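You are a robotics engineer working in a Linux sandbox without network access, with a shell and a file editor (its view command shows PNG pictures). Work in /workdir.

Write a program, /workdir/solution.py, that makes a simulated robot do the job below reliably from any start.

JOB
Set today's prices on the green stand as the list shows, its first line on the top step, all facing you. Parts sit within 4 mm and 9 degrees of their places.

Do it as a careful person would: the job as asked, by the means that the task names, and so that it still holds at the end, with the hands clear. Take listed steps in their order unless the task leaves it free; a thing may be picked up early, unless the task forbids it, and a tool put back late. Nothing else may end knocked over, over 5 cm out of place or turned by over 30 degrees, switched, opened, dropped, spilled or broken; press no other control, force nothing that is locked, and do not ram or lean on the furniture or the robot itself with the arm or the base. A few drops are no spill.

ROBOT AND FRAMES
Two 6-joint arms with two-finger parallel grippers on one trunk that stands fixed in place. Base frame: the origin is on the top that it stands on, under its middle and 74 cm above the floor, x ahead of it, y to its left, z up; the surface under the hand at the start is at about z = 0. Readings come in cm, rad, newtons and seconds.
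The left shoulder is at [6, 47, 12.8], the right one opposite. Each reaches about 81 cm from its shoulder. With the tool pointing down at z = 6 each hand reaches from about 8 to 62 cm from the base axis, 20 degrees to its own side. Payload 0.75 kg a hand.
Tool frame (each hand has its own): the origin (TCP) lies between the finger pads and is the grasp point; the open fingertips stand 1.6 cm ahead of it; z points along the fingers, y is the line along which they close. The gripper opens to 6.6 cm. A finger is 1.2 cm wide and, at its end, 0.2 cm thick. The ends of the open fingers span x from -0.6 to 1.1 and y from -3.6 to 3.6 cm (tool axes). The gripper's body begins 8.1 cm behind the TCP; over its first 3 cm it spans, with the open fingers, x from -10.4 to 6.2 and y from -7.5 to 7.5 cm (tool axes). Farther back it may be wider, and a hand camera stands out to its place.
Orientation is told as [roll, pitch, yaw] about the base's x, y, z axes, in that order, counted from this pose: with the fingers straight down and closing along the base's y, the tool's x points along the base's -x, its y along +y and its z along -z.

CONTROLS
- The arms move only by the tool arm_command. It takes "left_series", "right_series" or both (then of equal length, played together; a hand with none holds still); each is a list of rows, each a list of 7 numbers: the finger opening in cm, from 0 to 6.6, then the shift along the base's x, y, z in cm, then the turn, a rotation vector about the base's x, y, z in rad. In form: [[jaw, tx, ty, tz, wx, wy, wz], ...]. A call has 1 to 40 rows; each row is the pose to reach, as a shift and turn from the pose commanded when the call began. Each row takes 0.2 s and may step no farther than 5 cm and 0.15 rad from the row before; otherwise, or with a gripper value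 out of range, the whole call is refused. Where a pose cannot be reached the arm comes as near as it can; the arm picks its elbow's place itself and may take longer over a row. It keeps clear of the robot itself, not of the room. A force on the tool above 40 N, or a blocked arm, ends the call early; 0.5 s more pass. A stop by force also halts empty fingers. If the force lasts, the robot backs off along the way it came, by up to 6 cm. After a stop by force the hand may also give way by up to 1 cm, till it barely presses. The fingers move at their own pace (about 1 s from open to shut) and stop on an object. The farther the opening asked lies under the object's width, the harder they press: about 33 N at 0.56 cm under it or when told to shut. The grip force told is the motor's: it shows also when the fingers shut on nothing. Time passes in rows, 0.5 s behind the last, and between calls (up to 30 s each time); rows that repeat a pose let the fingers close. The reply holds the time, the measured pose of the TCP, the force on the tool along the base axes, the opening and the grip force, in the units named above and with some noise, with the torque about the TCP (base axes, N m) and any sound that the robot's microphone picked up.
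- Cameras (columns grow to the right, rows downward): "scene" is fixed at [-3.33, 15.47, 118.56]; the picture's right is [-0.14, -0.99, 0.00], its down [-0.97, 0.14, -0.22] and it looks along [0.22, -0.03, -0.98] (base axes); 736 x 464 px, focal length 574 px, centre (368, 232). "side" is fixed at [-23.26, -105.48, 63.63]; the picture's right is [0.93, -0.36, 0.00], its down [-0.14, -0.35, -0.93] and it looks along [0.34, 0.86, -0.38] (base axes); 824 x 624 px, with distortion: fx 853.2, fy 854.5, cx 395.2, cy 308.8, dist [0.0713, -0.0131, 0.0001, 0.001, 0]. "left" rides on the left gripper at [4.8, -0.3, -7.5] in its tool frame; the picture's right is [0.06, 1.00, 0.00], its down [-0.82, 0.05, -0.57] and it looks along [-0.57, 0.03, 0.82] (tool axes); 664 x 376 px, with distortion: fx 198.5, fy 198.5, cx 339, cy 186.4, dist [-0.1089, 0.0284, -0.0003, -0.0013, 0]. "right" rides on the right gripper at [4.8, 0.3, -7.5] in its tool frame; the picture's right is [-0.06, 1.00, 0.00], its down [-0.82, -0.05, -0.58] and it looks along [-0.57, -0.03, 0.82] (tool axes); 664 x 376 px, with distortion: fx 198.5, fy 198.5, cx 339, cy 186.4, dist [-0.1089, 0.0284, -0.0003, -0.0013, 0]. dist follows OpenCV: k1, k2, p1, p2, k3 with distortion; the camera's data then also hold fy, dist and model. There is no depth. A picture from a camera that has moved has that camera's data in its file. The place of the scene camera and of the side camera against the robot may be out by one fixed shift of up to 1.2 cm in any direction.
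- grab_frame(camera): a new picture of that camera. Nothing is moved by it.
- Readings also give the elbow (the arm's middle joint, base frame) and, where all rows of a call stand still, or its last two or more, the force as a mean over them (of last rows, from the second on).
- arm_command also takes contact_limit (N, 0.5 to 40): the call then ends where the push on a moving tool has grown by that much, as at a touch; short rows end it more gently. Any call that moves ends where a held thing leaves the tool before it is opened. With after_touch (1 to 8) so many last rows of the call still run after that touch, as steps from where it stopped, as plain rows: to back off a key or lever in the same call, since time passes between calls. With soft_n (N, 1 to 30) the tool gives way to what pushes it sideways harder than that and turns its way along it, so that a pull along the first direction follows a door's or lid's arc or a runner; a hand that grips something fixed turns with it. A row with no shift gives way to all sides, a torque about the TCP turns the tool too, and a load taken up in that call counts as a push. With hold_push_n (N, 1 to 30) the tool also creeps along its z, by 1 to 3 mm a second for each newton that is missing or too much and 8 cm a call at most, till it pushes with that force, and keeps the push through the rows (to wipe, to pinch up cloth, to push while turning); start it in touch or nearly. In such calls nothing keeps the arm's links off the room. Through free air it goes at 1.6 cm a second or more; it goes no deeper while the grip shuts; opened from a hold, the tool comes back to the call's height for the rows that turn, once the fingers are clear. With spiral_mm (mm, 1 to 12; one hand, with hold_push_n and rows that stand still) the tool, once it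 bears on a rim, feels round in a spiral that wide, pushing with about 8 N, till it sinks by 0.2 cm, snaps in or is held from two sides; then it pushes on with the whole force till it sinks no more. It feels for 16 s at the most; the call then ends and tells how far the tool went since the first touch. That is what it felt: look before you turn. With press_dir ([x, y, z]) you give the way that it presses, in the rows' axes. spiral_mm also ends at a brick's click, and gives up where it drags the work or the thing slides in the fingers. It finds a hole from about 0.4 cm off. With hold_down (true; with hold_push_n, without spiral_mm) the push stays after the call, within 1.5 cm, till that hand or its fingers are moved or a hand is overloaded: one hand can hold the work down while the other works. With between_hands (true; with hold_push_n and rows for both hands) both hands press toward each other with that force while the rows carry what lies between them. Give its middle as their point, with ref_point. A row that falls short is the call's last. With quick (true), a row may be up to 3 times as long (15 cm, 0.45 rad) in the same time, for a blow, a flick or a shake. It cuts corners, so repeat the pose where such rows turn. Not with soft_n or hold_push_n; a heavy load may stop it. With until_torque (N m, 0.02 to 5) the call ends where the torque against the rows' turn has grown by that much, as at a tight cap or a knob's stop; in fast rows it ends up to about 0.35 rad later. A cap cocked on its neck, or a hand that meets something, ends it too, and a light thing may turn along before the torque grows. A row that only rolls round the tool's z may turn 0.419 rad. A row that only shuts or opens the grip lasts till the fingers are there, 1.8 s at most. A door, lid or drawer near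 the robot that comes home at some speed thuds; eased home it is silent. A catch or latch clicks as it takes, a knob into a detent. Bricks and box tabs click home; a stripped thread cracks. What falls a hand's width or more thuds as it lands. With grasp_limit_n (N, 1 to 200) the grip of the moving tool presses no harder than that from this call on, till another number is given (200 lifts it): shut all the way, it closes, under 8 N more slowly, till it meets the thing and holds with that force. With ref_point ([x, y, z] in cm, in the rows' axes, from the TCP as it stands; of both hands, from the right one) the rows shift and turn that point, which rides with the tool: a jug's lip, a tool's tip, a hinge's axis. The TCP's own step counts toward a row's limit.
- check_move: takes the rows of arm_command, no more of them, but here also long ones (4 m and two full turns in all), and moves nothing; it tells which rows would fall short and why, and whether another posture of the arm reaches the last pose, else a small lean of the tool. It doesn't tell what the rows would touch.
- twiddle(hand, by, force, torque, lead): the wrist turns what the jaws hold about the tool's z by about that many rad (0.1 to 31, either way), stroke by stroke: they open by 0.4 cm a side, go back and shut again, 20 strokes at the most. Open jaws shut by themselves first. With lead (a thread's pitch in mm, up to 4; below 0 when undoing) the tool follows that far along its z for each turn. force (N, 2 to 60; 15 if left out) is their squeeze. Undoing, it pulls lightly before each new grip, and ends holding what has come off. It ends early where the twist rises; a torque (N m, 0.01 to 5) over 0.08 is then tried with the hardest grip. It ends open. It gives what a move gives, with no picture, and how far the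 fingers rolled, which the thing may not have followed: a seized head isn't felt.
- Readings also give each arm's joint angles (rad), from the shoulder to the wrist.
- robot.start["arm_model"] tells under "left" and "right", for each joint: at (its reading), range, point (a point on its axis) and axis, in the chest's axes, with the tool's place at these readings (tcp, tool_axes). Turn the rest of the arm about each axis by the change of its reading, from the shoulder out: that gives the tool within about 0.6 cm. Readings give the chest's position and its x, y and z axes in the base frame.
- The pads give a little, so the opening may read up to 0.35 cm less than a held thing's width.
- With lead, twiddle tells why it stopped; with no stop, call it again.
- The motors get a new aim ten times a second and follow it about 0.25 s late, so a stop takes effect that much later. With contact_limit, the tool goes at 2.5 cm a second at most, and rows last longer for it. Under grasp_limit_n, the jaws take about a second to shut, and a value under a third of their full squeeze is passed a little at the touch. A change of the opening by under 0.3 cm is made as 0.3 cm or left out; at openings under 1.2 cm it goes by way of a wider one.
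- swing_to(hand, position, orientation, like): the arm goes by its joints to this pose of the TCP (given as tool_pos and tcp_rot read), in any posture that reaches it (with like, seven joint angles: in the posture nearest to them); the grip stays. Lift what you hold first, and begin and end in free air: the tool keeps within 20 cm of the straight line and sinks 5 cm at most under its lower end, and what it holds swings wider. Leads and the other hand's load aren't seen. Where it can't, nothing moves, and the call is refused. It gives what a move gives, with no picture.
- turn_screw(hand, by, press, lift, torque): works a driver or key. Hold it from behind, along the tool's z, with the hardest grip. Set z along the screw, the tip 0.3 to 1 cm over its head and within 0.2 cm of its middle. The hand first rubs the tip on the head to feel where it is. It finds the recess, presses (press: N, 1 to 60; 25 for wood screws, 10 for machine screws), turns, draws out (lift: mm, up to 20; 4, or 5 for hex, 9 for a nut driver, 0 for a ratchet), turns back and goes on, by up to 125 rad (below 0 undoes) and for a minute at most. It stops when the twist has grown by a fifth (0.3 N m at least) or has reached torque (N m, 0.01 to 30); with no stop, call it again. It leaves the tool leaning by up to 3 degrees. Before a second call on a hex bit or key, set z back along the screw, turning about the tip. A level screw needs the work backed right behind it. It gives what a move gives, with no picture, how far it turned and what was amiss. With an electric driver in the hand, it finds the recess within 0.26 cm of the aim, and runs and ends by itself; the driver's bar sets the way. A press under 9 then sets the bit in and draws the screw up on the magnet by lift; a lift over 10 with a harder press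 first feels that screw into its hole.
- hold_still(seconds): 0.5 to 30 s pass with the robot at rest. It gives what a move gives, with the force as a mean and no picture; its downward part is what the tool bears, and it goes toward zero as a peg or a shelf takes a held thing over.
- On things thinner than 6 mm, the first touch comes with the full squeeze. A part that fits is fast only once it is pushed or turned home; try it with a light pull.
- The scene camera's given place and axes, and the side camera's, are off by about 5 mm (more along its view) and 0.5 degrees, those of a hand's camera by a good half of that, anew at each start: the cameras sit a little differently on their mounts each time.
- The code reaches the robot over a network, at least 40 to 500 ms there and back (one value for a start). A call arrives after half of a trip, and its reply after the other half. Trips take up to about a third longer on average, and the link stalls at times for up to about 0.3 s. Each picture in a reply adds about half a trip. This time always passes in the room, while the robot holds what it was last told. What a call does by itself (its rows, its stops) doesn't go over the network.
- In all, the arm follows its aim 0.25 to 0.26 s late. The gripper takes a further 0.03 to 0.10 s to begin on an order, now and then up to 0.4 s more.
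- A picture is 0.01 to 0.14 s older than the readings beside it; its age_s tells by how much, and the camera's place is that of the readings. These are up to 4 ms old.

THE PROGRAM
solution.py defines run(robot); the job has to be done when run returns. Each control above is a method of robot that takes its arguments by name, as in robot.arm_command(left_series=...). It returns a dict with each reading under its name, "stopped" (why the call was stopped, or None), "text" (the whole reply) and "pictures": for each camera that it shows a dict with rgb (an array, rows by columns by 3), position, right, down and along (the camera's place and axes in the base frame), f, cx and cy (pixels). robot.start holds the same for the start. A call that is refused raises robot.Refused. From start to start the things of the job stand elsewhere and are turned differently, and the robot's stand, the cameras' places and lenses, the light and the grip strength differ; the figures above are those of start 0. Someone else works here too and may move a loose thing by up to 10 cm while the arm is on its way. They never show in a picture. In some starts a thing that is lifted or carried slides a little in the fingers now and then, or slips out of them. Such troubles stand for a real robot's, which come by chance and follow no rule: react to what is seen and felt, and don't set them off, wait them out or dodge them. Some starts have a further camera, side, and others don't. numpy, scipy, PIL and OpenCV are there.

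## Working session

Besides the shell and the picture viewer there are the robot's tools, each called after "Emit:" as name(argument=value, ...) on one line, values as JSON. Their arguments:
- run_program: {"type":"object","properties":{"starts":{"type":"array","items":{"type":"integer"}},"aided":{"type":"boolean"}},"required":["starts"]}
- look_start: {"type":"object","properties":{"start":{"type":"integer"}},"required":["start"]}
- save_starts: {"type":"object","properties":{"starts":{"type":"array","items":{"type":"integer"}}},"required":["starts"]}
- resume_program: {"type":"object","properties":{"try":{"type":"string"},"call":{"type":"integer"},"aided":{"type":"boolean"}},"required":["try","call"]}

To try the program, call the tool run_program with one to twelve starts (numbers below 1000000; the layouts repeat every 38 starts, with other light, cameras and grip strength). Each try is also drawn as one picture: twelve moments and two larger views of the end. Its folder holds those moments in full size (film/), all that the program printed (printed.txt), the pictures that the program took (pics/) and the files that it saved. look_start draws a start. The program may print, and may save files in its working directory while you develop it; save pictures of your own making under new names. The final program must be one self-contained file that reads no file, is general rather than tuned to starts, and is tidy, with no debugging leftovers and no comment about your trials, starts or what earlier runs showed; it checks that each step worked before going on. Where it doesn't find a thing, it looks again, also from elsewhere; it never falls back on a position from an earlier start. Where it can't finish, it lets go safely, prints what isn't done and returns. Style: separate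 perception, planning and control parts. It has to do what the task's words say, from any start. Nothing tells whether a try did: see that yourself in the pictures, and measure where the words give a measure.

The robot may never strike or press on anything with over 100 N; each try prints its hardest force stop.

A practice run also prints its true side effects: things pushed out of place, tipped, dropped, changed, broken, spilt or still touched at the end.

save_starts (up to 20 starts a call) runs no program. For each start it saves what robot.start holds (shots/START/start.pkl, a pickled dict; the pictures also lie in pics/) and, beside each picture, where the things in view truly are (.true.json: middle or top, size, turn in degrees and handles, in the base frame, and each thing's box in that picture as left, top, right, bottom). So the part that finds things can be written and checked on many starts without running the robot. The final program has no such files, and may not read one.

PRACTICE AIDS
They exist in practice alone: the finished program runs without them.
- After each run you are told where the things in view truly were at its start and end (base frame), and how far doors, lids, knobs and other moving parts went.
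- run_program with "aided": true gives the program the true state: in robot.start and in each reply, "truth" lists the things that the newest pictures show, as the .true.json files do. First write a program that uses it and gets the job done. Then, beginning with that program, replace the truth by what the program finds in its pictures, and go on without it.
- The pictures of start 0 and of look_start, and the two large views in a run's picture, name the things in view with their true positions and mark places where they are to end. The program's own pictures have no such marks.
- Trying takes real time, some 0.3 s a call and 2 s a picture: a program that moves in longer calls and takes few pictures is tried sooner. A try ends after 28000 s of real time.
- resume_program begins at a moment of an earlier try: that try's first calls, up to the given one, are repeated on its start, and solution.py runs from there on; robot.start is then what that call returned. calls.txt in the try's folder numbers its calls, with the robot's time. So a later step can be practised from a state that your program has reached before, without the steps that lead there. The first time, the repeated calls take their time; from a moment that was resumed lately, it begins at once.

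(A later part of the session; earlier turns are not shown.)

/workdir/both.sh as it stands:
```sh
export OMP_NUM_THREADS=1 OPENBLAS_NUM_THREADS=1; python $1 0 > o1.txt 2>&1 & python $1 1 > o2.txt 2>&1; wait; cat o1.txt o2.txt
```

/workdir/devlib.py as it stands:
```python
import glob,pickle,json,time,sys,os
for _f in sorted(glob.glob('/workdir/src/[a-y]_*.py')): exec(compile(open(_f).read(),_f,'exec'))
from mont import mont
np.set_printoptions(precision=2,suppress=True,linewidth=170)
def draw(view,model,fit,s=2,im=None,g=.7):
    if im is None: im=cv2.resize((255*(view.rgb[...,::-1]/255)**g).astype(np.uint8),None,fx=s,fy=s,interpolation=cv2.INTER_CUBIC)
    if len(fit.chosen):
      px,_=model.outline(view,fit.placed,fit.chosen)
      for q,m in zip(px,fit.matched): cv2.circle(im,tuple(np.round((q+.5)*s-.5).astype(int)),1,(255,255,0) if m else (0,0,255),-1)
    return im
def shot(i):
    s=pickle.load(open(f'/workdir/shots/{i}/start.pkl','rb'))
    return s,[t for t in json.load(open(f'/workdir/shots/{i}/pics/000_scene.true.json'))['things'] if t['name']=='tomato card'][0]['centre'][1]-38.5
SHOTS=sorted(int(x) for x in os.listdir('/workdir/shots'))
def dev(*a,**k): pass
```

```bash
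cd /workdir && cat src/a_geom.py src/b_parts.py src/d_piece.py
```

```text
import contextlib
import copy
import itertools

import cv2
import numpy as np
from scipy.ndimage import gaussian_filter, gaussian_filter1d, maximum_filter1d
from scipy.optimize import linear_sum_assignment
from scipy.spatial.transform import Rotation


# =============================================================================
# Geometry (cm, rad; a pose is a 4 x 4 matrix)
# =============================================================================

def turn(vector):
    return Rotation.from_rotvec(vector).as_matrix()


def turn_vector(matrix):
    return Rotation.from_matrix(matrix).as_rotvec()


def pose(position=(0, 0, 0), axes=None):
    result = np.eye(4)
    result[:3, 3] = position
    if axes is not None:
        result[:3, :3] = axes
    return result


def inverse(frame):
    return pose(-frame[:3, :3].T @ frame[:3, 3], frame[:3, :3].T)


def transform(frame, points):
    return np.asarray(points, float) @ frame[:3, :3].T + frame[:3, 3]


def difference(goal, now):
    """Shift and turn, in the parent's axes, that lead from one pose to the other."""
    return np.r_[goal[:3, 3] - now[:3, 3], turn_vector(goal[:3, :3] @ now[:3, :3].T)]


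def displaced(frame, step):
    return pose(frame[:3, 3] + step[:3], turn(step[3:]) @ frame[:3, :3])


def raised(frame, height):
    return pose([0, 0, height]) @ frame


def unit(vectors):
    return vectors / (np.linalg.norm(vectors, axis=-1, keepdims=True) + 1e-12)


# =============================================================================
# The parts: sizes and rough colours of the pieces, the stand and the racks
#
# A fixture's frame has x from its front to its back and z up. A piece's frame sits in the middle
# of its foot, with y along its width and z up; its face looks along -x.
# =============================================================================

TABLE = np.array([170.0, 155.0, 120.0])
GREEN = ((25, 80, 42), (20, 64, 34))
WOOD = ((125, 88, 48), (100, 68, 38))
CREAM = (200, 190, 140)
WHITE = (215, 208, 200)
PAPER = (215, 205, 185)

TILE_WIDTH, CARD_WIDTH, PIECE_HEIGHT, PIECE_THICKNESS = 4.0, 8.0, 6.0, 0.5
MIDDLE = np.array([0, 0, PIECE_HEIGHT / 2])
SLOT_GAP, SLOT_END_PLAY = 0.87, 0.2
ROW_PITCH = 5.2
STEPS = 4


class Piece:
    """A number tile or a produce card. Its legibility stays 0 until it has been read."""

    def __init__(self, width, colour=WHITE, digit=None, legibility=0.0):
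        self.width, self.colour = width, np.array(colour, float)
        self.digit, self.legibility = digit, legibility
        self.low = np.array([-PIECE_THICKNESS / 2, -width / 2, 0])
        self.high = np.array([PIECE_THICKNESS / 2, width / 2, PIECE_HEIGHT])

    def box(self, foot=(0, 0, 0), trust=1.0):
        return self.low + foot, self.high + foot, self.colour, 0.68 * self.colour, trust

    def corners(self):
        return np.array(list(itertools.product(*zip(self.low, self.high))))

    def top(self):
        return np.linspace([0, -0.4 * self.width, PIECE_HEIGHT], [0, 0.4 * self.width, PIECE_HEIGHT], 20)


class Slot:
    """A pocket that holds one piece upright.

    offset is the piece's pose against its seat, and trust tells how far its edges may serve as landmarks.
    """

    def __init__(self, fixture, row, column, mouth, width, depth):
        self.fixture, self.row, self.column = fixture, row, column
        self.mouth, self.width, self.depth = np.array(mouth, float), width, depth
        self.floor = self.mouth - [0, 0, depth]
        self.note(None)

    def note(self, piece, trust=0.0, offset=np.eye(4)):
        self.piece, self.trust, self.offset = piece, trust, offset

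    def __str__(self):
        return f"slot {self.column + 1} of step {self.row + 1} of the {self.fixture.name}"

    def seat(self):
        """The pose, in the base frame, of a piece that sits here."""
        return self.fixture.pose @ pose(self.floor)

    def is_seated(self):
        away = difference(self.offset @ pose(MIDDLE), pose(MIDDLE))
        return self.piece is not None and np.all(np.abs(away) < [0.4, 0.25, 0.25, 0.06, 0.15, 0.1])

    def opening(self):
        half = np.array([SLOT_GAP / 2, self.width / 2 + SLOT_END_PLAY, 0.005])
        shade = 0.22 * np.array(self.fixture.colour)
        return self.mouth - half, self.mouth + half, shade, shade, 0.5


class Fixture:
    """The stand or a rack."""

    def __init__(self, name, colour):
        self.name, self.colour = name, colour
        self.steps, self.marks, self.slots = [], [], []
        self.pose = None

    def model(self, spacing=0.4):
        contents = [slot.piece.box(slot.floor, slot.trust) if slot.piece else slot.opening() for slot in self.slots]
        return Model(self.steps + self.marks + contents, spacing)


def make_stand():
    """Four steps, each with a card slot and three tile slots behind cream strips."""
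    stand = Fixture("green stand", GREEN[0])
    columns = ((8.5, CARD_WIDTH), (0.5, TILE_WIDTH), (-5.1, TILE_WIDTH), (-10.3, TILE_WIDTH))
    for row in range(STEPS):
        front, top = ROW_PITCH * row - 9.4, 2.0 + 2.2 * row
        stand.steps.append(([front, -14, 0], [min(front + ROW_PITCH, 9.4), 14, top], *GREEN, 1))
        for column, (y, width) in enumerate(columns):
            half = width / 2 + 0.09
            stand.marks.append(([front + 0.38, y - half, top], [front + 0.92, y + half, top + 0.03], CREAM, CREAM, 1))
            stand.slots.append(Slot(stand, row, column, [front + 1.6, y, top], width, 1.6))
    return stand


def make_rack(side):
    """Wooden steps, each with two tile slots and, at the outer end, a card slot; taken as full until read."""
    rack = Fixture(side + " rack", WOOD[0])
    rows, outward = (3, 1) if side == "left" else (4, -1)
    columns = ((-7, TILE_WIDTH), (-2, TILE_WIDTH), (5, CARD_WIDTH))
    for row in range(rows):
        x, top = ROW_PITCH * (row - (rows - 1) / 2), 1.5 + 1.2 * row
        front, back = x - (2.7 if row else 1.6), x + (2.5 if row < rows - 1 else 1.6)
        rack.steps.append(([front, -10, 0], [back, 10, top], *WOOD, 1))
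        for column, (y, width) in enumerate(columns):
            slot = Slot(rack, row, column, [x, outward * y, top], width, 1.2)
            slot.note(Piece(width), trust=float(width == TILE_WIDTH))
            rack.slots.append(slot)
    return rack



# =============================================================================
# Perception: one piece, seen edge-on by the hand that is at it
# =============================================================================

def rim_breaks(view, placed, rim):
    """Where the colour changes along a line on a piece's rim: the points, and how strongly."""
    dense = np.vstack([np.linspace(first, last, 60, endpoint=False) for first, last in zip(rim, rim[1:])])
    lengths = np.r_[0, np.cumsum(np.linalg.norm(np.diff(view.project(transform(placed, dense)), axis=0), axis=1))]
    even = np.stack([np.interp(np.arange(0, lengths[-1] + 4, 0.5), lengths, column) for column in dense.T], 1)
    pixels = view.project(transform(placed, even[:, None] + np.outer(np.linspace(-0.12, 0.12, 5), [1, 0, 0])))
    profile = gaussian_filter1d(view.colours(pixels).mean(1), 1.2, axis=0)
    slope = np.linalg.norm(np.gradient(profile, axis=0), axis=1)
    peaks = np.flatnonzero((slope >= maximum_filter1d(slope, 9)) & view.covers(pixels[:, 2], 1))
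    peaks = peaks[(peaks >= 8) & (peaks < len(slope) - 8)]
    sharp, broad = (tint(profile[peaks + reach]) - tint(profile[peaks - reach]) for reach in (4, 8))
    strength = np.minimum(np.linalg.norm(sharp, axis=1), np.linalg.norm(2 * sharp - broad, axis=1))
    keep = np.sort(np.argsort(-strength)[:min(10, np.sum(strength > 0.035))])
    return even[peaks[keep]], strength[keep]


class Slide:
    """How far a piece has shifted (y, z) and turned in its own plane, searched for on a grid.

    The evidence is where the colour breaks along the piece's rim: at the foot and the top of the
    camera's end, whose y has the sign near, and at the top of the other end.
    """

    GRID = np.stack(np.meshgrid(np.arange(-15, 16) * 0.04, np.arange(-36, 21) * 0.05, np.arange(-17, 18) * 0.015,
                                indexing="ij"), -1)
    PIVOT = np.array([0, 0, 4.2])

    def __init__(self, piece, placed, near, pinch=0.0):
        self.first, self.near, self.pinch, self.step = placed, near, pinch, np.zeros(3)
        self.eye = inverse(placed)[:3, 3]
        end = near * piece.width / 2
        self.rim = np.array([[0, end, 0], [0, end, 2.2], [0, end, PIECE_HEIGHT], [0, -end, PIECE_HEIGHT]])
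        arms = (self.rim - self.PIVOT) @ [0, 1, 1j]
        moved = arms * np.exp(1j * self.GRID[..., 2:]) + (self.GRID @ [1, 1j, 0])[..., None] + 1j * self.PIVOT[2]
        self.bearings = self.bearing(moved.real, moved.imag)

    def bearing(self, y, z):
        return self.near * np.arctan2(self.eye[1] - y, self.eye[2] - z)

    def placed(self):
        """The piece's likely pose in the camera's frame."""
        return self.first @ pose(self.PIVOT + [0, *self.step[:2]], turn([self.step[2], 0, 0])) @ pose(-self.PIVOT)

    def odds(self, end_play):
        """Between two pictures a piece mostly stays, now and then sags, and seldom is knocked askew."""
        events = ((1.0, [0, 0, 0], [0.05 + end_play / 2, 0.04, 0.006]),
                  (0.05, [0, -0.35, 0.04 * self.pinch], [0.07, 0.3, 0.01 + 0.03 * abs(self.pinch)]),
                  (0.0025, [0, 0, 0], [0.25, 0.5, 0.14]))
        return sum(weight * np.exp(-0.5 * np.sum(((self.GRID - self.step - change) / spread) ** 2, -1))
                   for weight, change, spread in events)

    def observe(self, view, foot_seen, end_play=0.0):
        """Follow the piece into a new picture. Gives the number of corners that show where they should."""
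        beyond, placed = np.array([0, 2.5 * self.near, 0]), self.placed()
        breaks, strength = rim_breaks(view, placed, [self.rim[0] + beyond, *self.rim, self.rim[-1] - beyond])
        _, y, z = transform(inverse(self.first) @ placed, breaks).T
        scale = np.arange(-0.5, 1.6, 0.001)
        pixels = (scale[:, None] - self.bearing(y, z)) * view.focal[1]
        support = np.log1p(np.exp(-0.5 * (pixels / 1.2) ** 2) @ (60 * np.minimum(strength / 0.2, 1) ** 3))
        passed = (pixels > 0) @ np.maximum(strength - 0.1, 0)
        corners = np.interp(self.bearings[..., [0, 2, 3] if foot_seen else [2, 3]], scale, support)
        corners[..., -1] *= (self.bearings[..., 3] - self.bearings[..., 2]) * view.focal[1] > 4
        amiss = np.interp(self.bearings[..., 2:] - 0.025, scale, passed)
        amiss -= np.interp(self.bearings[..., [0 if foot_seen else 1, 2]] + 0.025, scale, passed)
        odds = self.odds(end_play) * np.exp(corners.sum(-1) - np.clip(15 * amiss, 0, 3).sum(-1))
        best = self.GRID.reshape(-1, 3)[odds.argmax()]
        odds *= np.all(np.abs(self.GRID - best) < [0.1, 0.12, 0.02], axis=-1)
        self.step = np.tensordot(odds, self.GRID, 3) / odds.sum()
        return int(np.sum(np.tensordot(odds, corners, 3) > odds.sum()))


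def pinched(hold):
    """A piece's pose in the tool once the pads have centred it and pressed it flat between them."""
    normal = [0, np.sign(hold[1, 0]), 0]
    axes = turn(np.cross(hold[:3, 0], normal)) @ hold[:3, :3]
    return pose(transform(hold, Slide.PIVOT) * [1, 0, 1], axes) @ pose(-Slide.PIVOT)


def foot_in_sight(view, slide, fixture):
    """Whether the foot of a piece's near end shows, with no other piece behind it to blend with."""
    to_fixture = inverse(fixture.pose) @ view.pose
    eye, model = to_fixture[:3, 3], fixture.model()
    sight = transform(to_fixture @ slide.placed(), slide.rim[0] + [[0, 0, 0], [0, 0.5 * slide.near, 0]]) - eye
    distance, _, box = model.cast(eye, unit(sight))
    on_piece = np.isfinite(distance) & np.isclose((model.high - model.low)[box, 0], PIECE_THICKNESS)
    beyond_end = slide.near * (inverse(slide.placed())[1, 3] - slide.rim[0, 1]) > 1
    return beyond_end and distance[0] > np.linalg.norm(sight[0]) and not on_piece.any()


def shows_rim(view, placed, piece):
    """Whether a piece's colour shows where its top is at this pose in the camera's frame."""
    colour = view.median_colour(transform(placed, piece.top()))
    return colour is not None and np.linalg.norm(chroma(colour) - chroma(piece.colour)) < 0.4


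def stands_in(view, slot, near):
    """Whether a view from over a slot shows the top of its piece where that is when the piece is seated."""
    for lean in (0.0, -0.035, 0.035, -0.07, 0.07):
        placed = inverse(view.pose) @ slot.seat() @ pose(axes=turn([0, lean, 0]))
        if not shows_rim(view, placed, slot.piece):
            continue
        slide = Slide(slot.piece, placed, near)
        corners = slide.observe(view, False, SLOT_END_PLAY)
        dev("stands", lean=lean, corners=corners, step=slide.step)  # DEV
        if corners >= (2 if slot.width == CARD_WIDTH else 1) and np.all(np.abs(slide.step) < [0.35, 0.35, 0.07]):
            return True
    return False
```

```bash
cd /workdir && cat src/h_hand.py src/f_plan.py
```

```text
# =============================================================================
# Control: one hand, steered by its camera
# =============================================================================

GRASP_TOLERANCE = np.array([0.15, 0.3, 0.25, 0.035, 0.025, 0.025])
ENTRY_TOLERANCE = np.array([0.07, 0.07, 0.2, 0.025, 0.025, 0.025])
SEARCH_PATTERN = ((0, 0), (0, 0), (0, 0.2), (0, -0.2), (0.18, 0), (-0.18, 0), (0, 0.4), (0, -0.4))
ROUND_VIEWS = ((0, 0.5, 11, 0.0), (8, 0.5, 9, 0.0), (5, -1, 9, 0.25), (-4, 1.5, 11, 0.0))


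class Hand:
    """An arm with its camera. Its poses are true ones: the readings, corrected by what was seen."""

    def __init__(self, robot, side):
        self.robot, self.side = robot, side
        self.arm = Arm(robot, side)
        self.stated_mount = self.mount = None
        self.errors, self.sight = [], None
        self.piece = self.hold = self.slide = None

    def picture(self):
        return View(self.robot.grab_frame(camera=self.side)["pictures"][self.side])

    def calibrate(self):
        """Find where the camera sits against the fingertips, which alone stay dark as the hand leans."""
        brightest = 0
        for lean, enough in ((0.0, 0.97), (-0.4, 0.97), (0.3, 0.85), (0.6, 0.7)):
            self.arm.travel([rest_pose(self.side, lean)])
            view = self.picture()
            view.rgb = brightest = np.maximum(view.rgb, brightest)
            self.stated_mount = inverse(self.arm.reading) @ view.pose
            fit = fit_model(view, FingerOutline(self.arm.opening), inverse(self.stated_mount), np.zeros(3),
                            [0.4, 0.4, 0.4, 0.005, 0.005, 0.005], 20)
            dev("calib", side=self.side, share=fit.share, off=difference(self.stated_mount @ fit.placed, np.eye(4)))  # DEV
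            if fit.share > enough:
                self.mount = inverse(fit.placed)
                return
        raise Trouble(f"the {self.side} camera does not show its fingers clearly")

    def error_near(self, tool):
        """The reading's error as last seen near this pose, and how near that was."""
        if not self.errors:
            return np.zeros(6), np.inf
        apart = [np.linalg.norm(difference(tool, seen) * [1, 1, 1, 20, 20, 20]) for seen, _ in self.errors]
        best = np.argmin(apart + 0.02 * np.arange(len(apart), 0, -1))
        return self.errors[best][1], apart[best]

    def tool(self):
        return displaced(self.arm.reading, self.error_near(self.arm.reading)[0])

    def travel(self, waypoints, pace=3.0):
        self.arm.travel([displaced(goal, -self.error_near(goal)[0]) for goal in waypoints], pace)

    def hover(self, goal, fixtures):
        """Go to a pose, or over it, with the fingers above all that stands on the way."""
        here = self.tool()
        height = skyline(fixtures, here[:3, 3], goal[:3, 3], 6.0) + 2 + CLEARANCE
        self.travel([raised(tool, max(height - tool[2, 3], 0)) for tool in (here, goal)], 4.5)

    def park(self):
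        here = self.tool()
        if np.linalg.norm(difference(rest_pose(self.side), here)) > 5:
            self.travel([raised(here, max(20 - here[2, 3], 0)), rest_pose(self.side)], 4.5)

    def hide_fingers(self, view):
        view.hidden[:] = 0
        for sign, hull in itertools.product((-1, 1), FINGER_HULLS):
            opening = max(self.arm.opening, PIECE_THICKNESS)
            view.hide(transform(inverse(self.mount), finger_points(hull, opening, sign)), 2)

    def look(self, fixture):
        """Take a picture and find the tool's pose against a fixture, and a held piece's in the tool."""
        if self.sight and self.sight[0] is self.arm.reading and self.sight[1] is fixture:
            return self.sight[2:]
        model = fixture.model()
        for wide in (False, True):
            view = self.picture()
            self.hide_fingers(view)
            if self.piece:
                view.hide(transform(inverse(self.mount) @ self.hold, self.piece.corners()), 3)
            reading = view.pose @ inverse(self.stated_mount)
            error, apart = self.error_near(reading)
            expected = displaced(reading, error)
            span = 56 if wide or apart > 25 else 24 if apart > 4 else 8
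            fit = fit_model(view, model, inverse(expected @ self.mount) @ fixture.pose,
                            transform(inverse(fixture.pose), expected[:3, 3]),
                            np.array([1, 1, 1, 0.06, 0.06, 0.06]) * span / 24, span)
            tool = fixture.pose @ inverse(self.mount @ fit.placed)
            dev("look", side=self.side, name=fixture.name, model=model, fit=fit, tool=tool, jump=difference(tool, expected), error=difference(tool, reading), mount=self.mount, opening=self.arm.opening, span=span)  # DEV
            if fit.count >= 26 + span / 2 and fit.share >= 0.45:
                break
        else:
            raise Trouble(f"the {self.side} camera does not find the {fixture.name}")
        self.errors.append((reading, difference(tool, reading)))
        view.pose = tool @ self.mount
        self.hide_fingers(view)
        if self.piece:
            self.watch_piece(view, fixture)
        self.sight = (self.arm.reading, fixture, tool, view)
        return tool, view

    def look_round(self, point, lean, fixture, fixtures):
        """Views of a point near a fixture from above, from the front, from the side and from behind."""
        views = []
        for ahead, across, along, extra_lean in ROUND_VIEWS:
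            axes = working_axes(self.side, lean + extra_lean)
            with attempt():
                self.hover(pose(point - [ahead, 0, 0] - axes @ [across, 0, along], axes), fixtures)
                views.append(self.look(fixture)[1])
        return views

    def holds(self):
        return abs(self.arm.opening - PIECE_THICKNESS + 0.1) < 0.25

    def watch_piece(self, view, fixture):
        """Follow the held piece as it slides in the fingers."""
        if not self.holds():
            raise Trouble(f"the piece has left the {self.side} hand")
        foot = foot_in_sight(view, self.slide, fixture)  # DEV
        corners = self.slide.observe(view, foot_in_sight(view, self.slide, fixture))
        self.hold = self.mount @ self.slide.placed()
        dev("held", corners=corners, foot=foot, step=self.slide.step.copy(), at=view.pose @ self.slide.placed())  # DEV

    def error(self, fixture, goal):
        """Look how far the tool, or the foot of the piece that it holds, is from a pose."""
        tool, _ = self.look(fixture)
        dev("steer", error=difference(goal, tool @ self.hold if self.piece else tool), at=tool @ self.hold if self.piece else tool, held=bool(self.piece))  # DEV
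        return difference(goal, tool @ self.hold if self.piece else tool)

    def nudge(self, step, tolerance, **options):
        self.arm.nudge(np.array(step, float), self.hold[:3, 3] if self.piece else np.zeros(3), tolerance, **options)

    def steer(self, fixture, goal, tolerance, tries):
        """Bring the tool, or the foot of the piece that it holds, to a pose."""
        for attempt in range(tries):
            error = self.error(fixture, goal)
            if np.all(np.abs(error) < tolerance * (1 + 0.15 * attempt)):
                return
            self.nudge(error, tolerance)
        raise Trouble(f"the {self.side} hand does not get to its place at the {fixture.name}")

    def reaches(self, goal):
        """Whether the tool can get to a pose and a little farther toward the arm's own base."""
        spare = 0.5 * unit((self.arm.chain.shoulder - goal[:3, 3]) * [1, 1, 0])
        return self.arm.reaches(difference(pose(spare) @ goal, self.tool()))

    def pick(self, slot, lean, fixtures):
        """Take the piece that is at a slot, with about this lean against it."""
        standing = slot.seat() @ slot.offset
        cocked = -OUTWARD[self.side] * turn_vector(slot.offset[:3, :3])[0]
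        lean = np.clip(lean + cocked, *LEAN_RANGE) - cocked
        grasps = [standing @ grasp_pose(self.side, slot.piece, lean, inward) for inward in (0, 0.5, 1.0, 1.4)]
        self.arm.jaw = AJAR
        self.hover(grasps[0], fixtures)
        self.look(slot.fixture)
        grasp = next(filter(self.reaches, grasps[:-1]), grasps[-1])
        dev("grasp", inward=float(np.linalg.norm(grasp[:3, 3] - grasps[0][:3, 3])))  # DEV
        self.steer(slot.fixture, raised(grasp, 3.4), 2 * GRASP_TOLERANCE, 6)
        self.steer(slot.fixture, grasp, GRASP_TOLERANCE, 7)
        self.arm.grip(0.0, 4)
        dev("gripped", opening=self.arm.opening)  # DEV
        if not self.holds():
            slot.note(None)
            raise Trouble(f"the fingers did not close on the piece in {slot}")
        tool, view = self.look(slot.fixture)
        self.piece, self.hold = slot.piece, pinched(inverse(tool) @ standing)
        slot.note(None)
        pinch = transform(inverse(self.hold), PADS)[1]
        self.slide = Slide(self.piece, inverse(self.mount) @ self.hold, OUTWARD[self.side], pinch)
        self.slide.observe(view, False, SLOT_END_PLAY / 2)
        self.nudge([0, 0, slot.depth + 1, 0, 0, 0], GRASP_TOLERANCE)

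    def place(self, slot, fixtures):
        """Carry the held piece to a slot, seat it there, let go and see that it stays."""
        seat, here = slot.seat(), self.tool() @ self.hold
        height = carrying_height(fixtures, self.piece, here[:3, 3], seat[:3, 3])
        self.travel([raised(foot, height - foot[2, 3]) @ inverse(self.hold) for foot in (here, seat)])
        tolerance = ENTRY_TOLERANCE * [1, 1, 1, 1, 1, TILE_WIDTH / self.piece.width]
        self.steer(slot.fixture, raised(seat, height - seat[2, 3]), np.array([0.6, 0.4, 2, 0.05, 0.06, 0.06]), 5)
        self.steer(slot.fixture, raised(seat, slot.depth + 1.6), 4 * tolerance, 6)
        if not any(self.enter(slot, offset, tolerance) for offset in SEARCH_PATTERN):
            raise Trouble(f"the piece does not go into {slot}")
        slot.note(self.piece)
        try:
            self.let_go()
            seated = stands_in(self.look(slot.fixture)[1], slot, OUTWARD[self.side])
        except Trouble:
            seated = False
        dev("seated", ok=seated)  # DEV
        if not seated:
            slot.note(None)
            raise Trouble(f"the piece is not seen to sit in {slot}")

    def let_go(self):
        """Open the fingers and lift them clear."""
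        self.arm.grip(AJAR)
        self.piece = None
        self.nudge([0, 0, 3.5, 0, 0, 0], GRASP_TOLERANCE, pace=1.0)

    def enter(self, slot, offset, tolerance):
        """Lower the piece into a slot by small, light steps. Where it is blocked, lift it and give False."""
        goal, blocked, aim = slot.seat() @ pose([*offset, 0]), 0, np.inf
        for attempt in range(16):
            error = self.error(slot.fixture, goal)
            over = -error[2] - slot.depth
            dev("force", force=self.arm.force, over=over, aim=aim)  # DEV
            if error[2] > -0.3:
                return True
            blocked += aim < 0 and over > aim + 0.3
            if blocked > 2:
                if over < -0.8:
                    return True
                break
            lined_up = np.all(np.delete(np.abs(error) < tolerance * (1.4 + 0.08 * attempt), 2))
            if over < -0.45:
                aim = -slot.depth - 0.2 * blocked
            elif lined_up and over < 0.55:
                aim = over - 0.55 - 0.15 * blocked
            else:
                aim = min(max(0.45 * over, 0.2), over + 0.15)
            error[2] = aim - over
            self.nudge(error, tolerance, pace=0.4, free=aim > 0.1)
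        self.nudge([0, 0, 0.6 - over, 0, 0, 0], tolerance, free=False)
        return False

# =============================================================================
# Planning
# =============================================================================

DOWN = np.diag([-1.0, 1.0, -1.0])
OUTWARD = {"left": 1, "right": -1}
WIDE_OPEN, AJAR = 6.6, 3.0
PADS = np.array([0.3, 0, 1.2])
COMFORTABLE_STRETCH = 56.5
LEAN_RANGE = (-0.2, 0.86)
CLEARANCE = 2.5
HUE_TOLERANCE = 0.55


def working_axes(side, lean=0.0):
    """Fingers down and closing along x, the camera on the arm's own side, leaning away from it."""
    outward = OUTWARD[side]
    return turn([-outward * lean, 0, 0]) @ turn([0, 0, -outward * np.pi / 2]) @ DOWN


def rest_pose(side, lean=0.0):
    return pose([25, 52 * OUTWARD[side], 27], working_axes(side, lean))


def grasp_pose(side, piece, lean, inward=0.0):
    """The tool in the piece's frame: the fingertips pinch its faces, a card's nearer to the camera."""
    axes = working_axes(side, lean)
    along = OUTWARD[side] * (0.3 * (piece.width - TILE_WIDTH) - inward)
    return pose([0, along, PIECE_HEIGHT - 1.9 + 0.5 * lean] - axes @ PADS, axes)


def skyline(fixtures, first, last, margin):
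    """Height of the highest thing near the straight way between two points."""
    way = np.linspace(first[:3], last[:3], 40)
    top = 0.0
    for fixture in fixtures:
        model = fixture.model()
        local = transform(inverse(fixture.pose), way)[:, None, :2]
        near = np.all((local > model.low[:, :2] - margin) & (local < model.high[:, :2] + margin), axis=2).any(0)
        top = max([top, *model.high[near, 2]])
    return top


def carrying_height(fixtures, piece, first, last):
    """How high a piece's foot has to be carried between two points."""
    return skyline(fixtures, first, last, np.array([2.5, piece.width / 2 + 2.5])) + CLEARANCE


def choose_lean(chain, side, piece, target):
    """The least lean of the hand with which the arm holds the piece well over its target."""
    over = raised(target.seat(), PIECE_HEIGHT + CLEARANCE)
    for lean in np.radians(np.arange(6 if piece.width == TILE_WIDTH else 12, 46, 3)):
        if chain.stretch(over @ grasp_pose(side, piece, lean)) < COMFORTABLE_STRETCH:
            break
    return lean


def mismatch(piece, target, lines):
    """How badly a piece fits what the list asks for in a slot of the stand; from 1 on it is wrong."""
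    line = lines[STEPS - 1 - target.row]
    if piece.width != target.width or not piece.legibility:
        return np.inf
    if target.column == 0:
        return hue_gap(piece.colour, line.colour) / HUE_TOLERANCE
    return 0.0 if piece.digit == line.digits[target.column - 1] else np.inf


def plan_moves(lines, stand, racks, chains):
    """(side, source, target) for each empty slot of the stand that a piece in the racks fits.

    The steps are filled from the bottom up, so the hand never works in front of taller pieces,
    and within a step the far reaches come first, while the leaning hand has room.
    """
    targets = [slot for slot in stand.slots if slot.piece is None]
    sources = [(side, slot) for side, rack in racks.items() for slot in rack.slots if slot.piece]
    costs = np.full((len(targets), len(sources)), 1e3)
    for (i, target), (j, (side, source)) in itertools.product(enumerate(targets), enumerate(sources)):
        wrong = mismatch(source.piece, target, lines)
        if wrong < 1:
            costs[i, j] = 20 * wrong + (chains[side].stretch(target.seat() @ pose(axes=DOWN)) / 50) ** 4
    moves = [(*sources[j], targets[i]) for i, j in zip(*linear_sum_assignment(costs)) if costs[i, j] < 1e3]
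    return sorted(moves, key=lambda move: (move[2].row, -chains[move[0]].stretch(move[2].seat() @ pose(axes=DOWN))))
```

```bash
cd /workdir && cat src/g_arm.py && cat t33.py | head -30 && cat rep.py && ls runs | tail -30
```

```text
# =============================================================================
# Control: one arm, moved by its own readings
# =============================================================================

class Trouble(Exception):
    """A step did not work."""


@contextlib.contextmanager
def attempt():
    """Tell of a step that does not work, and go on."""
    try:
        yield
    except Trouble as trouble:
        dev("trouble", text=str(trouble))  # DEV
        print(f"A step failed: {trouble}.")


class Chain:
    """The arm's kinematics."""

    TURNING = [0, 1, 3, 4, 5, 6]

    def __init__(self, start, side):
        model = start["arm_model"][side]
        chest = np.array(start["chest position"], float)
        self.rest = np.array(model["at"])[self.TURNING]
        self.points = np.array(model["point"])[self.TURNING] + chest
        self.axes = unit(np.array(model["axis"])[self.TURNING])
        self.tool = pose(model["tcp"] + chest, turn(turn_vector(np.array(model["tool_axes"]).T)))
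        self.shoulder = self.points[1]
        self.wrist = transform(inverse(self.tool), self.points[4])

    def forward(self, joints):
        """The tool's pose, and how it shifts and turns with each joint."""
        frame, points, axes = np.eye(4), [], []
        for point, axis, angle in zip(self.points, self.axes, joints - self.rest):
            points.append(transform(frame, point))
            axes.append(frame[:3, :3] @ axis)
            rotation = turn(axis * angle)
            frame = frame @ pose(point - rotation @ point, rotation)
        tool = frame @ self.tool
        return tool, np.hstack([np.cross(axes, tool[:3, 3] - points), axes]).T

    def solve(self, goal, joints):
        for _ in range(6):
            tool, jacobian = self.forward(joints)
            step = np.linalg.solve(jacobian.T @ jacobian + 1e-3 * np.eye(6), jacobian.T @ difference(goal, tool))
            joints = joints + step / max(1, np.abs(step).max() / 0.4)
        return joints

    def stretch(self, tool):
        """Distance from the shoulder to the wrist with the tool at this pose."""
        return np.linalg.norm(transform(tool, self.wrist) - self.shoulder)


class Friction:
    """Tracks how far each joint's command must lead before the joint follows.

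    lead is the command's place within the joint's dead band and play is half that band's width;
    a small Kalman filter per joint corrects both whenever a joint is seen to slide or to stick.
    """

    def __init__(self):
        self.play = np.array([4.0, 15.0, 7.0, 8.0, 5.0, 4.0]) * 1e-3
        self.lead = np.zeros(6)
        self.cover = np.zeros((6, 2, 2))
        self.travelled(np.zeros((1, 6)))

    def travelled(self, steps):
        """A long move was made, by these joint steps."""
        for step in steps:
            self.lead = np.clip(self.lead + step, -self.play, self.play)
        self.cover[:, 0, 1] = self.cover[:, 1, 0] = 0
        self.cover[:, 0, 0] = (0.35 * self.play) ** 2
        self.cover[:, 1, 1] = np.minimum(self.cover[:, 1, 1] + (0.15 * self.play) ** 2, (0.25 * self.play) ** 2)

    def slack(self, wanted):
        """What to add to the command before each joint starts to turn the wanted way."""
        way = np.sign(wanted)
        doubt = np.sqrt(np.maximum(self.cover[:, 0, 0] + self.cover[:, 1, 1] - 2 * way * self.cover[:, 0, 1], 0))
        pressing = self.lead - np.clip(self.lead, -1.15 * self.play, 1.15 * self.play)
        return way * np.maximum(self.play - way * (self.lead - pressing) - 0.5 * doubt, 0) - pressing

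    def nudged(self, ordered, wanted, moved):
        self.lead += ordered - moved
        for joint, way in enumerate(np.sign(wanted)):
            surplus = way * self.lead[joint] - self.play[joint]
            slid = way * moved[joint] > 5e-4
            if way == 0 or not (slid or surplus > 0):
                continue
            row = np.array([way, -1.0])
            cover = self.cover[joint] + np.diag([5e-4, 3e-4]) ** 2
            gain = cover @ row / (row @ cover @ row + 7e-4 ** 2)
            self.lead[joint] -= gain[0] * surplus
            self.play[joint] = np.clip(self.play[joint] - gain[1] * surplus, 1e-3, 0.04)
            self.cover[joint] = cover - np.outer(gain, row @ cover)


class Arm:
    """Turns poses and small corrections into rows for the robot."""

    def __init__(self, robot, side):
        self.robot, self.side = robot, side
        self.chain = Chain(robot.start, side)
        self.friction = Friction()
        self.note(robot.start)
        self.jaw = min(self.opening, WIDE_OPEN)

    def note(self, reply):
        angles = reply[self.side + "_tcp_rot"]
        self.reading = pose(reply[self.side + "_tool_pos"], Rotation.from_euler("xyz", angles).as_matrix() @ DOWN)
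        self.joints = np.array(reply[self.side + "_joint angles"])[Chain.TURNING]
        self.opening = reply[self.side + "_gripper_width"]
        self.force = np.array(reply[self.side + "_wrist_force"])
        self.stopped = reply["stopped"] or ("out of reach" if "out of reach" in reply["text"] else None)

    def commanded(self):
        return self.chain.forward(self.joints + self.friction.lead)[0]

    def play(self, origin, poses):
        rows = [[float(self.jaw)] + difference(goal, origin).tolist() for goal in poses]
        try:
            self.note(self.robot.arm_command(**{self.side + "_series": rows}))
        except self.robot.Refused as refusal:
            raise Trouble(f"a move of the {self.side} arm was refused: {refusal}") from refusal

    def check(self):
        if self.stopped:
            raise Trouble(f"the {self.side} arm was stopped: {self.stopped}")

    def reaches(self, step):
        """Whether the arm could make this shift and turn."""
        reply = self.robot.check_move(**{self.side + "_series": [[float(self.jaw), *map(float, step)]]})
        return "short by" not in reply["text"]

    def travel(self, waypoints, pace=3.0):
        """Go through the waypoints in straight lines that start and end gently."""
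        here = origin = self.commanded()
        poses = []
        for goal in waypoints:
            step = difference(goal, here)
            count = int(np.ceil(1.5 * max(np.linalg.norm(step[:3]) / pace, np.linalg.norm(step[3:]) / 0.14, 1)))
            shares = np.arange(1, count + 1) / count
            poses += [displaced(here, step * share * share * (3 - 2 * share)) for share in shares]
            here = goal
        poses.append(here)
        for first in range(0, len(poses), 40):
            part = poses[first:first + 40]
            joints = [self.joints + self.friction.lead]
            for goal in part:
                joints.append(self.chain.solve(goal, joints[-1]))
            self.play(origin, part)
            self.friction.travelled(np.diff(joints, axis=0))
            self.check()
            origin = part[-1]

    def nudge(self, step, point, tolerance, pace=0.6, free=True):
        """Shift and turn a point of the tool by a little, taking up each joint's slack first.

        Joints that would have to reverse are spared where the tolerance allows. Without free, the
        tool may meet something, so nothing is learnt from a joint that does not follow.
        """
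        tool, jacobian = self.chain.forward(self.joints)
        jacobian[:3] += np.cross(jacobian[3:].T, tool[:3, :3] @ point).T
        scaled, aim = jacobian / tolerance[:, None], step / tolerance
        options = []
        for used in itertools.product((1.0, 0.0), repeat=6):
            columns = scaled * used
            solver = np.linalg.solve(columns.T @ columns + 4 * np.eye(6), columns.T)
            scatter = (4e-4 * np.array(used) + 0.08 * np.abs(self.friction.slack(solver @ aim))) * scaled
            options.append((np.sum((scaled @ solver @ aim - aim) ** 2) + np.sum(scatter ** 2), solver))
        solver = min(options[:-1], key=lambda option: option[0])[1]
        wanted = solver @ aim
        outcome = difference(self.chain.forward(self.joints + wanted)[0] @ pose(point), tool @ pose(point))
        wanted += solver @ (scaled @ wanted - outcome / tolerance)
        slack = self.friction.slack(wanted)

        before, command = self.joints, self.joints + self.friction.lead
        count = int(np.ceil(max(np.linalg.norm(step[:3]) / pace, np.abs(wanted).max() / 0.05)))
        path = [*np.linspace(command, command + slack, 2 + int(np.abs(slack).max() / 0.035))[1:],
                *np.linspace(command + slack, command + slack + wanted, 1 + count)[1:]]
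        self.play(self.commanded(), [self.chain.forward(joints)[0] for joints in path + 2 * path[-1:]])
        if self.stopped or free and np.abs(wanted).max() > 0.06:
            self.friction.travelled([slack + wanted])
        else:
            self.friction.nudged(slack + wanted, wanted * free, self.joints - before)
        dev("nudge", side=self.side, wanted=wanted, slack=slack, moved=self.joints - before, play=self.friction.play.copy(), q=before, free=free)  # DEV
        self.check()

    def grip(self, jaw, rows=3):
        self.jaw, before = jaw, self.joints
        self.play(np.eye(4), [np.eye(4)] * rows)
        self.friction.nudged(np.zeros(6), np.zeros(6), self.joints - before)
from lg import *
import devlib
D=pickle.load(open('v/drops.pkl','rb'));ims=[]
W0=Evidence.weigh
def setup(m):
    if isinstance(m['piece'],dict): p=m['piece'];m['piece']=Piece(p['width'],p['colour'],p['digit'],p['legibility'])
    FX=[]
    for (name,P,cont),f in zip(m['fixtures'],(make_stand(),make_rack('left'),make_rack('right'))):
        f.pose=P;FX.append(f)
        for s,c in zip(f.slots,cont):
            s.piece=c and Piece(c[0],c[1]);s.trust=c[2] if c else 1
    V=[]
    for i,pic,cam,mount,*_ in m['views']:
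        v=getview(dict(pic=pic));v.pose=cam;[v.hide(transform(inverse(mount),finger_points(h,6.6,sg)),2) for sg in(-1,1) for h in FINGER_HULLS];V.append(v)
    rack=FX[1+(m['side']=='right')];true=pose([21,33.5,0] if m['side']=='left' else [23.6,-23.5,0])
    return FX,V,true@inverse(rack.pose)
if __name__=='__main__':
  for n,m in enumerate(D):
    if sys.argv[1] in '01' and n%2!=int(sys.argv[1]): continue
    if sys.argv[1] not in '01' and m['key'][9:] not in sys.argv[1:]: continue
    FX,V,W=setup(m);O=[transform(inverse(W),t['centre']) for t in m['truth'] if t['tilt']>15 and np.linalg.norm(np.subtract(t['centre'],m['t']['centre']))>1]
    Evidence.weigh=lambda s,z,c,a,n:np.array(W0(s,z,c,a,n))*~np.any([np.linalg.norm(c-o,axis=1)<2.5 for o in O+[np.full(3,99)]],0)
    t0=time.time();P,sc=find_fallen(V,FX,m['piece'],m['seat'][:3,3]);t=m['t'];Q=W@P;c=transform(Q,MIDDLE)
    o=min(m['truth'],key=lambda t:np.linalg.norm(t['centre']-c));tilt=np.degrees(np.arccos(abs(Q[2,2])))
    e=c-t['centre'];et=tilt-min(t['tilt'],180-t['tilt']);ok=np.abs(e).max()<.25 and abs(et)<4
    print(m['key'][9:],'%.2f'%sc,*(['ok'] if ok else [e.round(2),'tilt %.0f/%d'%(tilt,t['tilt']),'other %.1f t%d'%(np.linalg.norm(o['centre']-c),o['tilt']) if o is not t else '','%.0fs'%(time.time()-t0)]),end=' | ' if ok else '\n',flush=True)
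    for v in V:
        im=draw(v,None,Fit(None),2,g=1);px=(v.project(transform(inverse(v.pose)@P,m['piece'].corners()))+.5)*2
        for p in px: cv2.circle(im,(int(p[0]),int(p[1])),2,(255,0,255),-1)
        x,y=np.clip(px.mean(0).astype(int),150,[1170,600]);ims.append(im[y-150:y+150,x-150:x+150])
"""summary of a run"""
from lg import *
for r in sys.argv[1:]:
  for d in sorted(glob.glob(f'/workdir/runs/{r}*')):
    if not os.path.exists(d+'/log.pkl'): print(d,'no log');continue
    L=load(os.path.basename(d));out=[];sh=[e['fit']['share'] for k,e in L if k=='look']
    print('==',os.path.basename(d),'t',[e['reply']['time_s'] for k,e in L if k=='arm_command'][-1],'calib',[round(e['share'],2) for k,e in L if k=='calib'],'racks',sum(k=='rack' for k,e in L),'lists',sum(k=='list' for k,e in L),'share min %.2f'%min(sh+[1]))
    for i,(k,e) in enumerate(L):
        if k=='move': out.append([f"{i}:{e['side'][0]}{e['dst'][0]}{e['dst'][1]}",0,'',''])
        if k=='look' and out: out[-1][1]+=1
        if k=='held' and out: out[-1][3]='(%.1f %.1f %.0f)'%(*e['step'][:2],np.degrees(e['step'][2])) if np.any(abs(e['step'])>[.2,.25,.04]) else ''
        if k=='grasp' and e['inward']: out[-1][2]+='in%.1f'%e['inward']
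        if k=='seated' and not e['ok']: out[-1][2]+='UNSEATED'
        if k=='trouble' or k=='arm_command' and line(k,e): print(i,k,line(k,e))
    print(len(out),'moves, looks %.1f'%np.mean([o[1] for o in out] or [0]),' '.join('%s/%d%s%s'%tuple(o) for o in out if o[1]>21 or o[2] or o[3]))
011_start14
011_start15
011_start16
011_start23
011_start6
011_start7
011_start8
011_start9
012_start17
012_start18
012_start19
012_start21
012_start22
012_start25
012_start26
012_start27
012_start29
012_start36
012_start39
012_start61
013_start28
013_start30
013_start32
013_start33
013_start34
013_start35
014_start37
014_start49
014_start69
014_start77
```

```bash
cd /workdir && time sh both.sh t34.py
```

```text
 013_start28:356 0.72 missed [5.08 0.4  2.18] tilt 8/10 4s
L.66 U.75k 
 013_start28:579 0.78k accepted [0.22 0.06 0.15] tilt 5/10 4s
U.75k U.66k L.67 U.75k 
 013_start32:274 0.70kC accepted [ 0.28 -0.13 -0.  ] tilt 6/10 4s
U.74k U.73k U.75kC L.61 L.61 U.84k 
 013_start33:444 0.69 missed [ 2.85  0.6  -3.58] tilt 34/2 3s
L.86k L.80 L.63 L.62 L.68 U.80kC U.73k U.71kC L.50C U.75k L.69 L.63C U.70k 
 014_start37:440 0.65 missed [ 0.5  -6.85  1.58] tilt 41/10 4s
U.74k 
 014_start37:738 0.77 missed [ 2.98 -3.28 -3.59] tilt 27/4 4s
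U.73kC L.64 L.65 U.70k 
 014_start37:2259 0.73k accepted [0.18 0.03 0.45] tilt 8/10 4s
L.72 
 014_start37:2372 0.70C missed [-0.01 -0.05  0.19] tilt 9/10 4s
U.70k U.72k L.81 L.70kC L.70kC U.73kC L.75 L.60 L.73 L.68 L.62 L.77k 
 014_start69:1213 0.85 missed [ 5.14 -5.49  0.94] tilt 74/1 4s

 014_start69:1239 0.81 missed [ 5.12 -5.51  0.95] tilt 73/1 4s

 014_start69:1380 0.64kC accepted [1.54 0.12 2.7 ] tilt 25/90 4s

 014_start69:1522 0.79 missed [-0.06 -5.59 -0.18] tilt 75/1 4s

 014_start69:1548 0.85 missed [-0.03 -5.57 -0.29] tilt 75/1 4s
U.72k U.73k L.59 
 014_start77:876 0.73kC accepted [ 0.15 -0.08  0.52] tilt 7/0 3s
L.62 U.74k L.63 U.73k 
 014_start77:1732 0.59 missed [-1.09 -1.73  1.17] tilt 20/10 4s
U.69kC U.77k 
 013_start28:542 0.79kC accepted [0.26 0.13 0.16] tilt 6/10 4s
U.73k L.59C U.78k 
 013_start30:1011 0.76k accepted [0.26 0.13 0.11] tilt 6/10 3s
U.78k U.76k 
 013_start32:391 0.67k accepted [-0.08  0.03  0.27] tilt 1/0 4s
U.79k L.59 
 013_start32:618 0.73 missed [ 0.01 -0.02  0.08] tilt 32/30 4s
L.61 L.60 U.77kC L.73 L.58C U.71kC L.67 U.80k U.71k U.68k 
 013_start35:734 0.73kC accepted [ 0.28 -0.11  0.06] tilt 6/10 4s
U.71k U.80k L.67C L.65C U.76k U.72k U.72k 
 014_start37:782 0.89k accepted [2.87 8.27 1.56] tilt 1/0 4s
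U.77kC L.60 U.65k 
 014_start37:2246 0.68 missed [0.27 0.12 0.42] tilt 8/10 4s
L.68 L.66 U.76kC U.82k L.80 L.73 L.68kC U.71k L.73 L.77 L.70 U.74k L.54 L.77k L.80k 
 014_start69:1226 0.82 missed [ 5.12 -5.53  0.98] tilt 74/1 4s
L.63C L.66kC 
 014_start69:1535 0.81 missed [-0.05 -5.62 -0.17] tilt 75/1 4s
U.76kC U.75k L.59 L.61 L.63 L.64 L.65 L.67 
 014_start77:1719 0.67 missed [ 5.45 -4.59  2.36] tilt 5/10 4s
U.73k 
real	3m57.743s
user	7m37.720s
sys	0m12.553s
```

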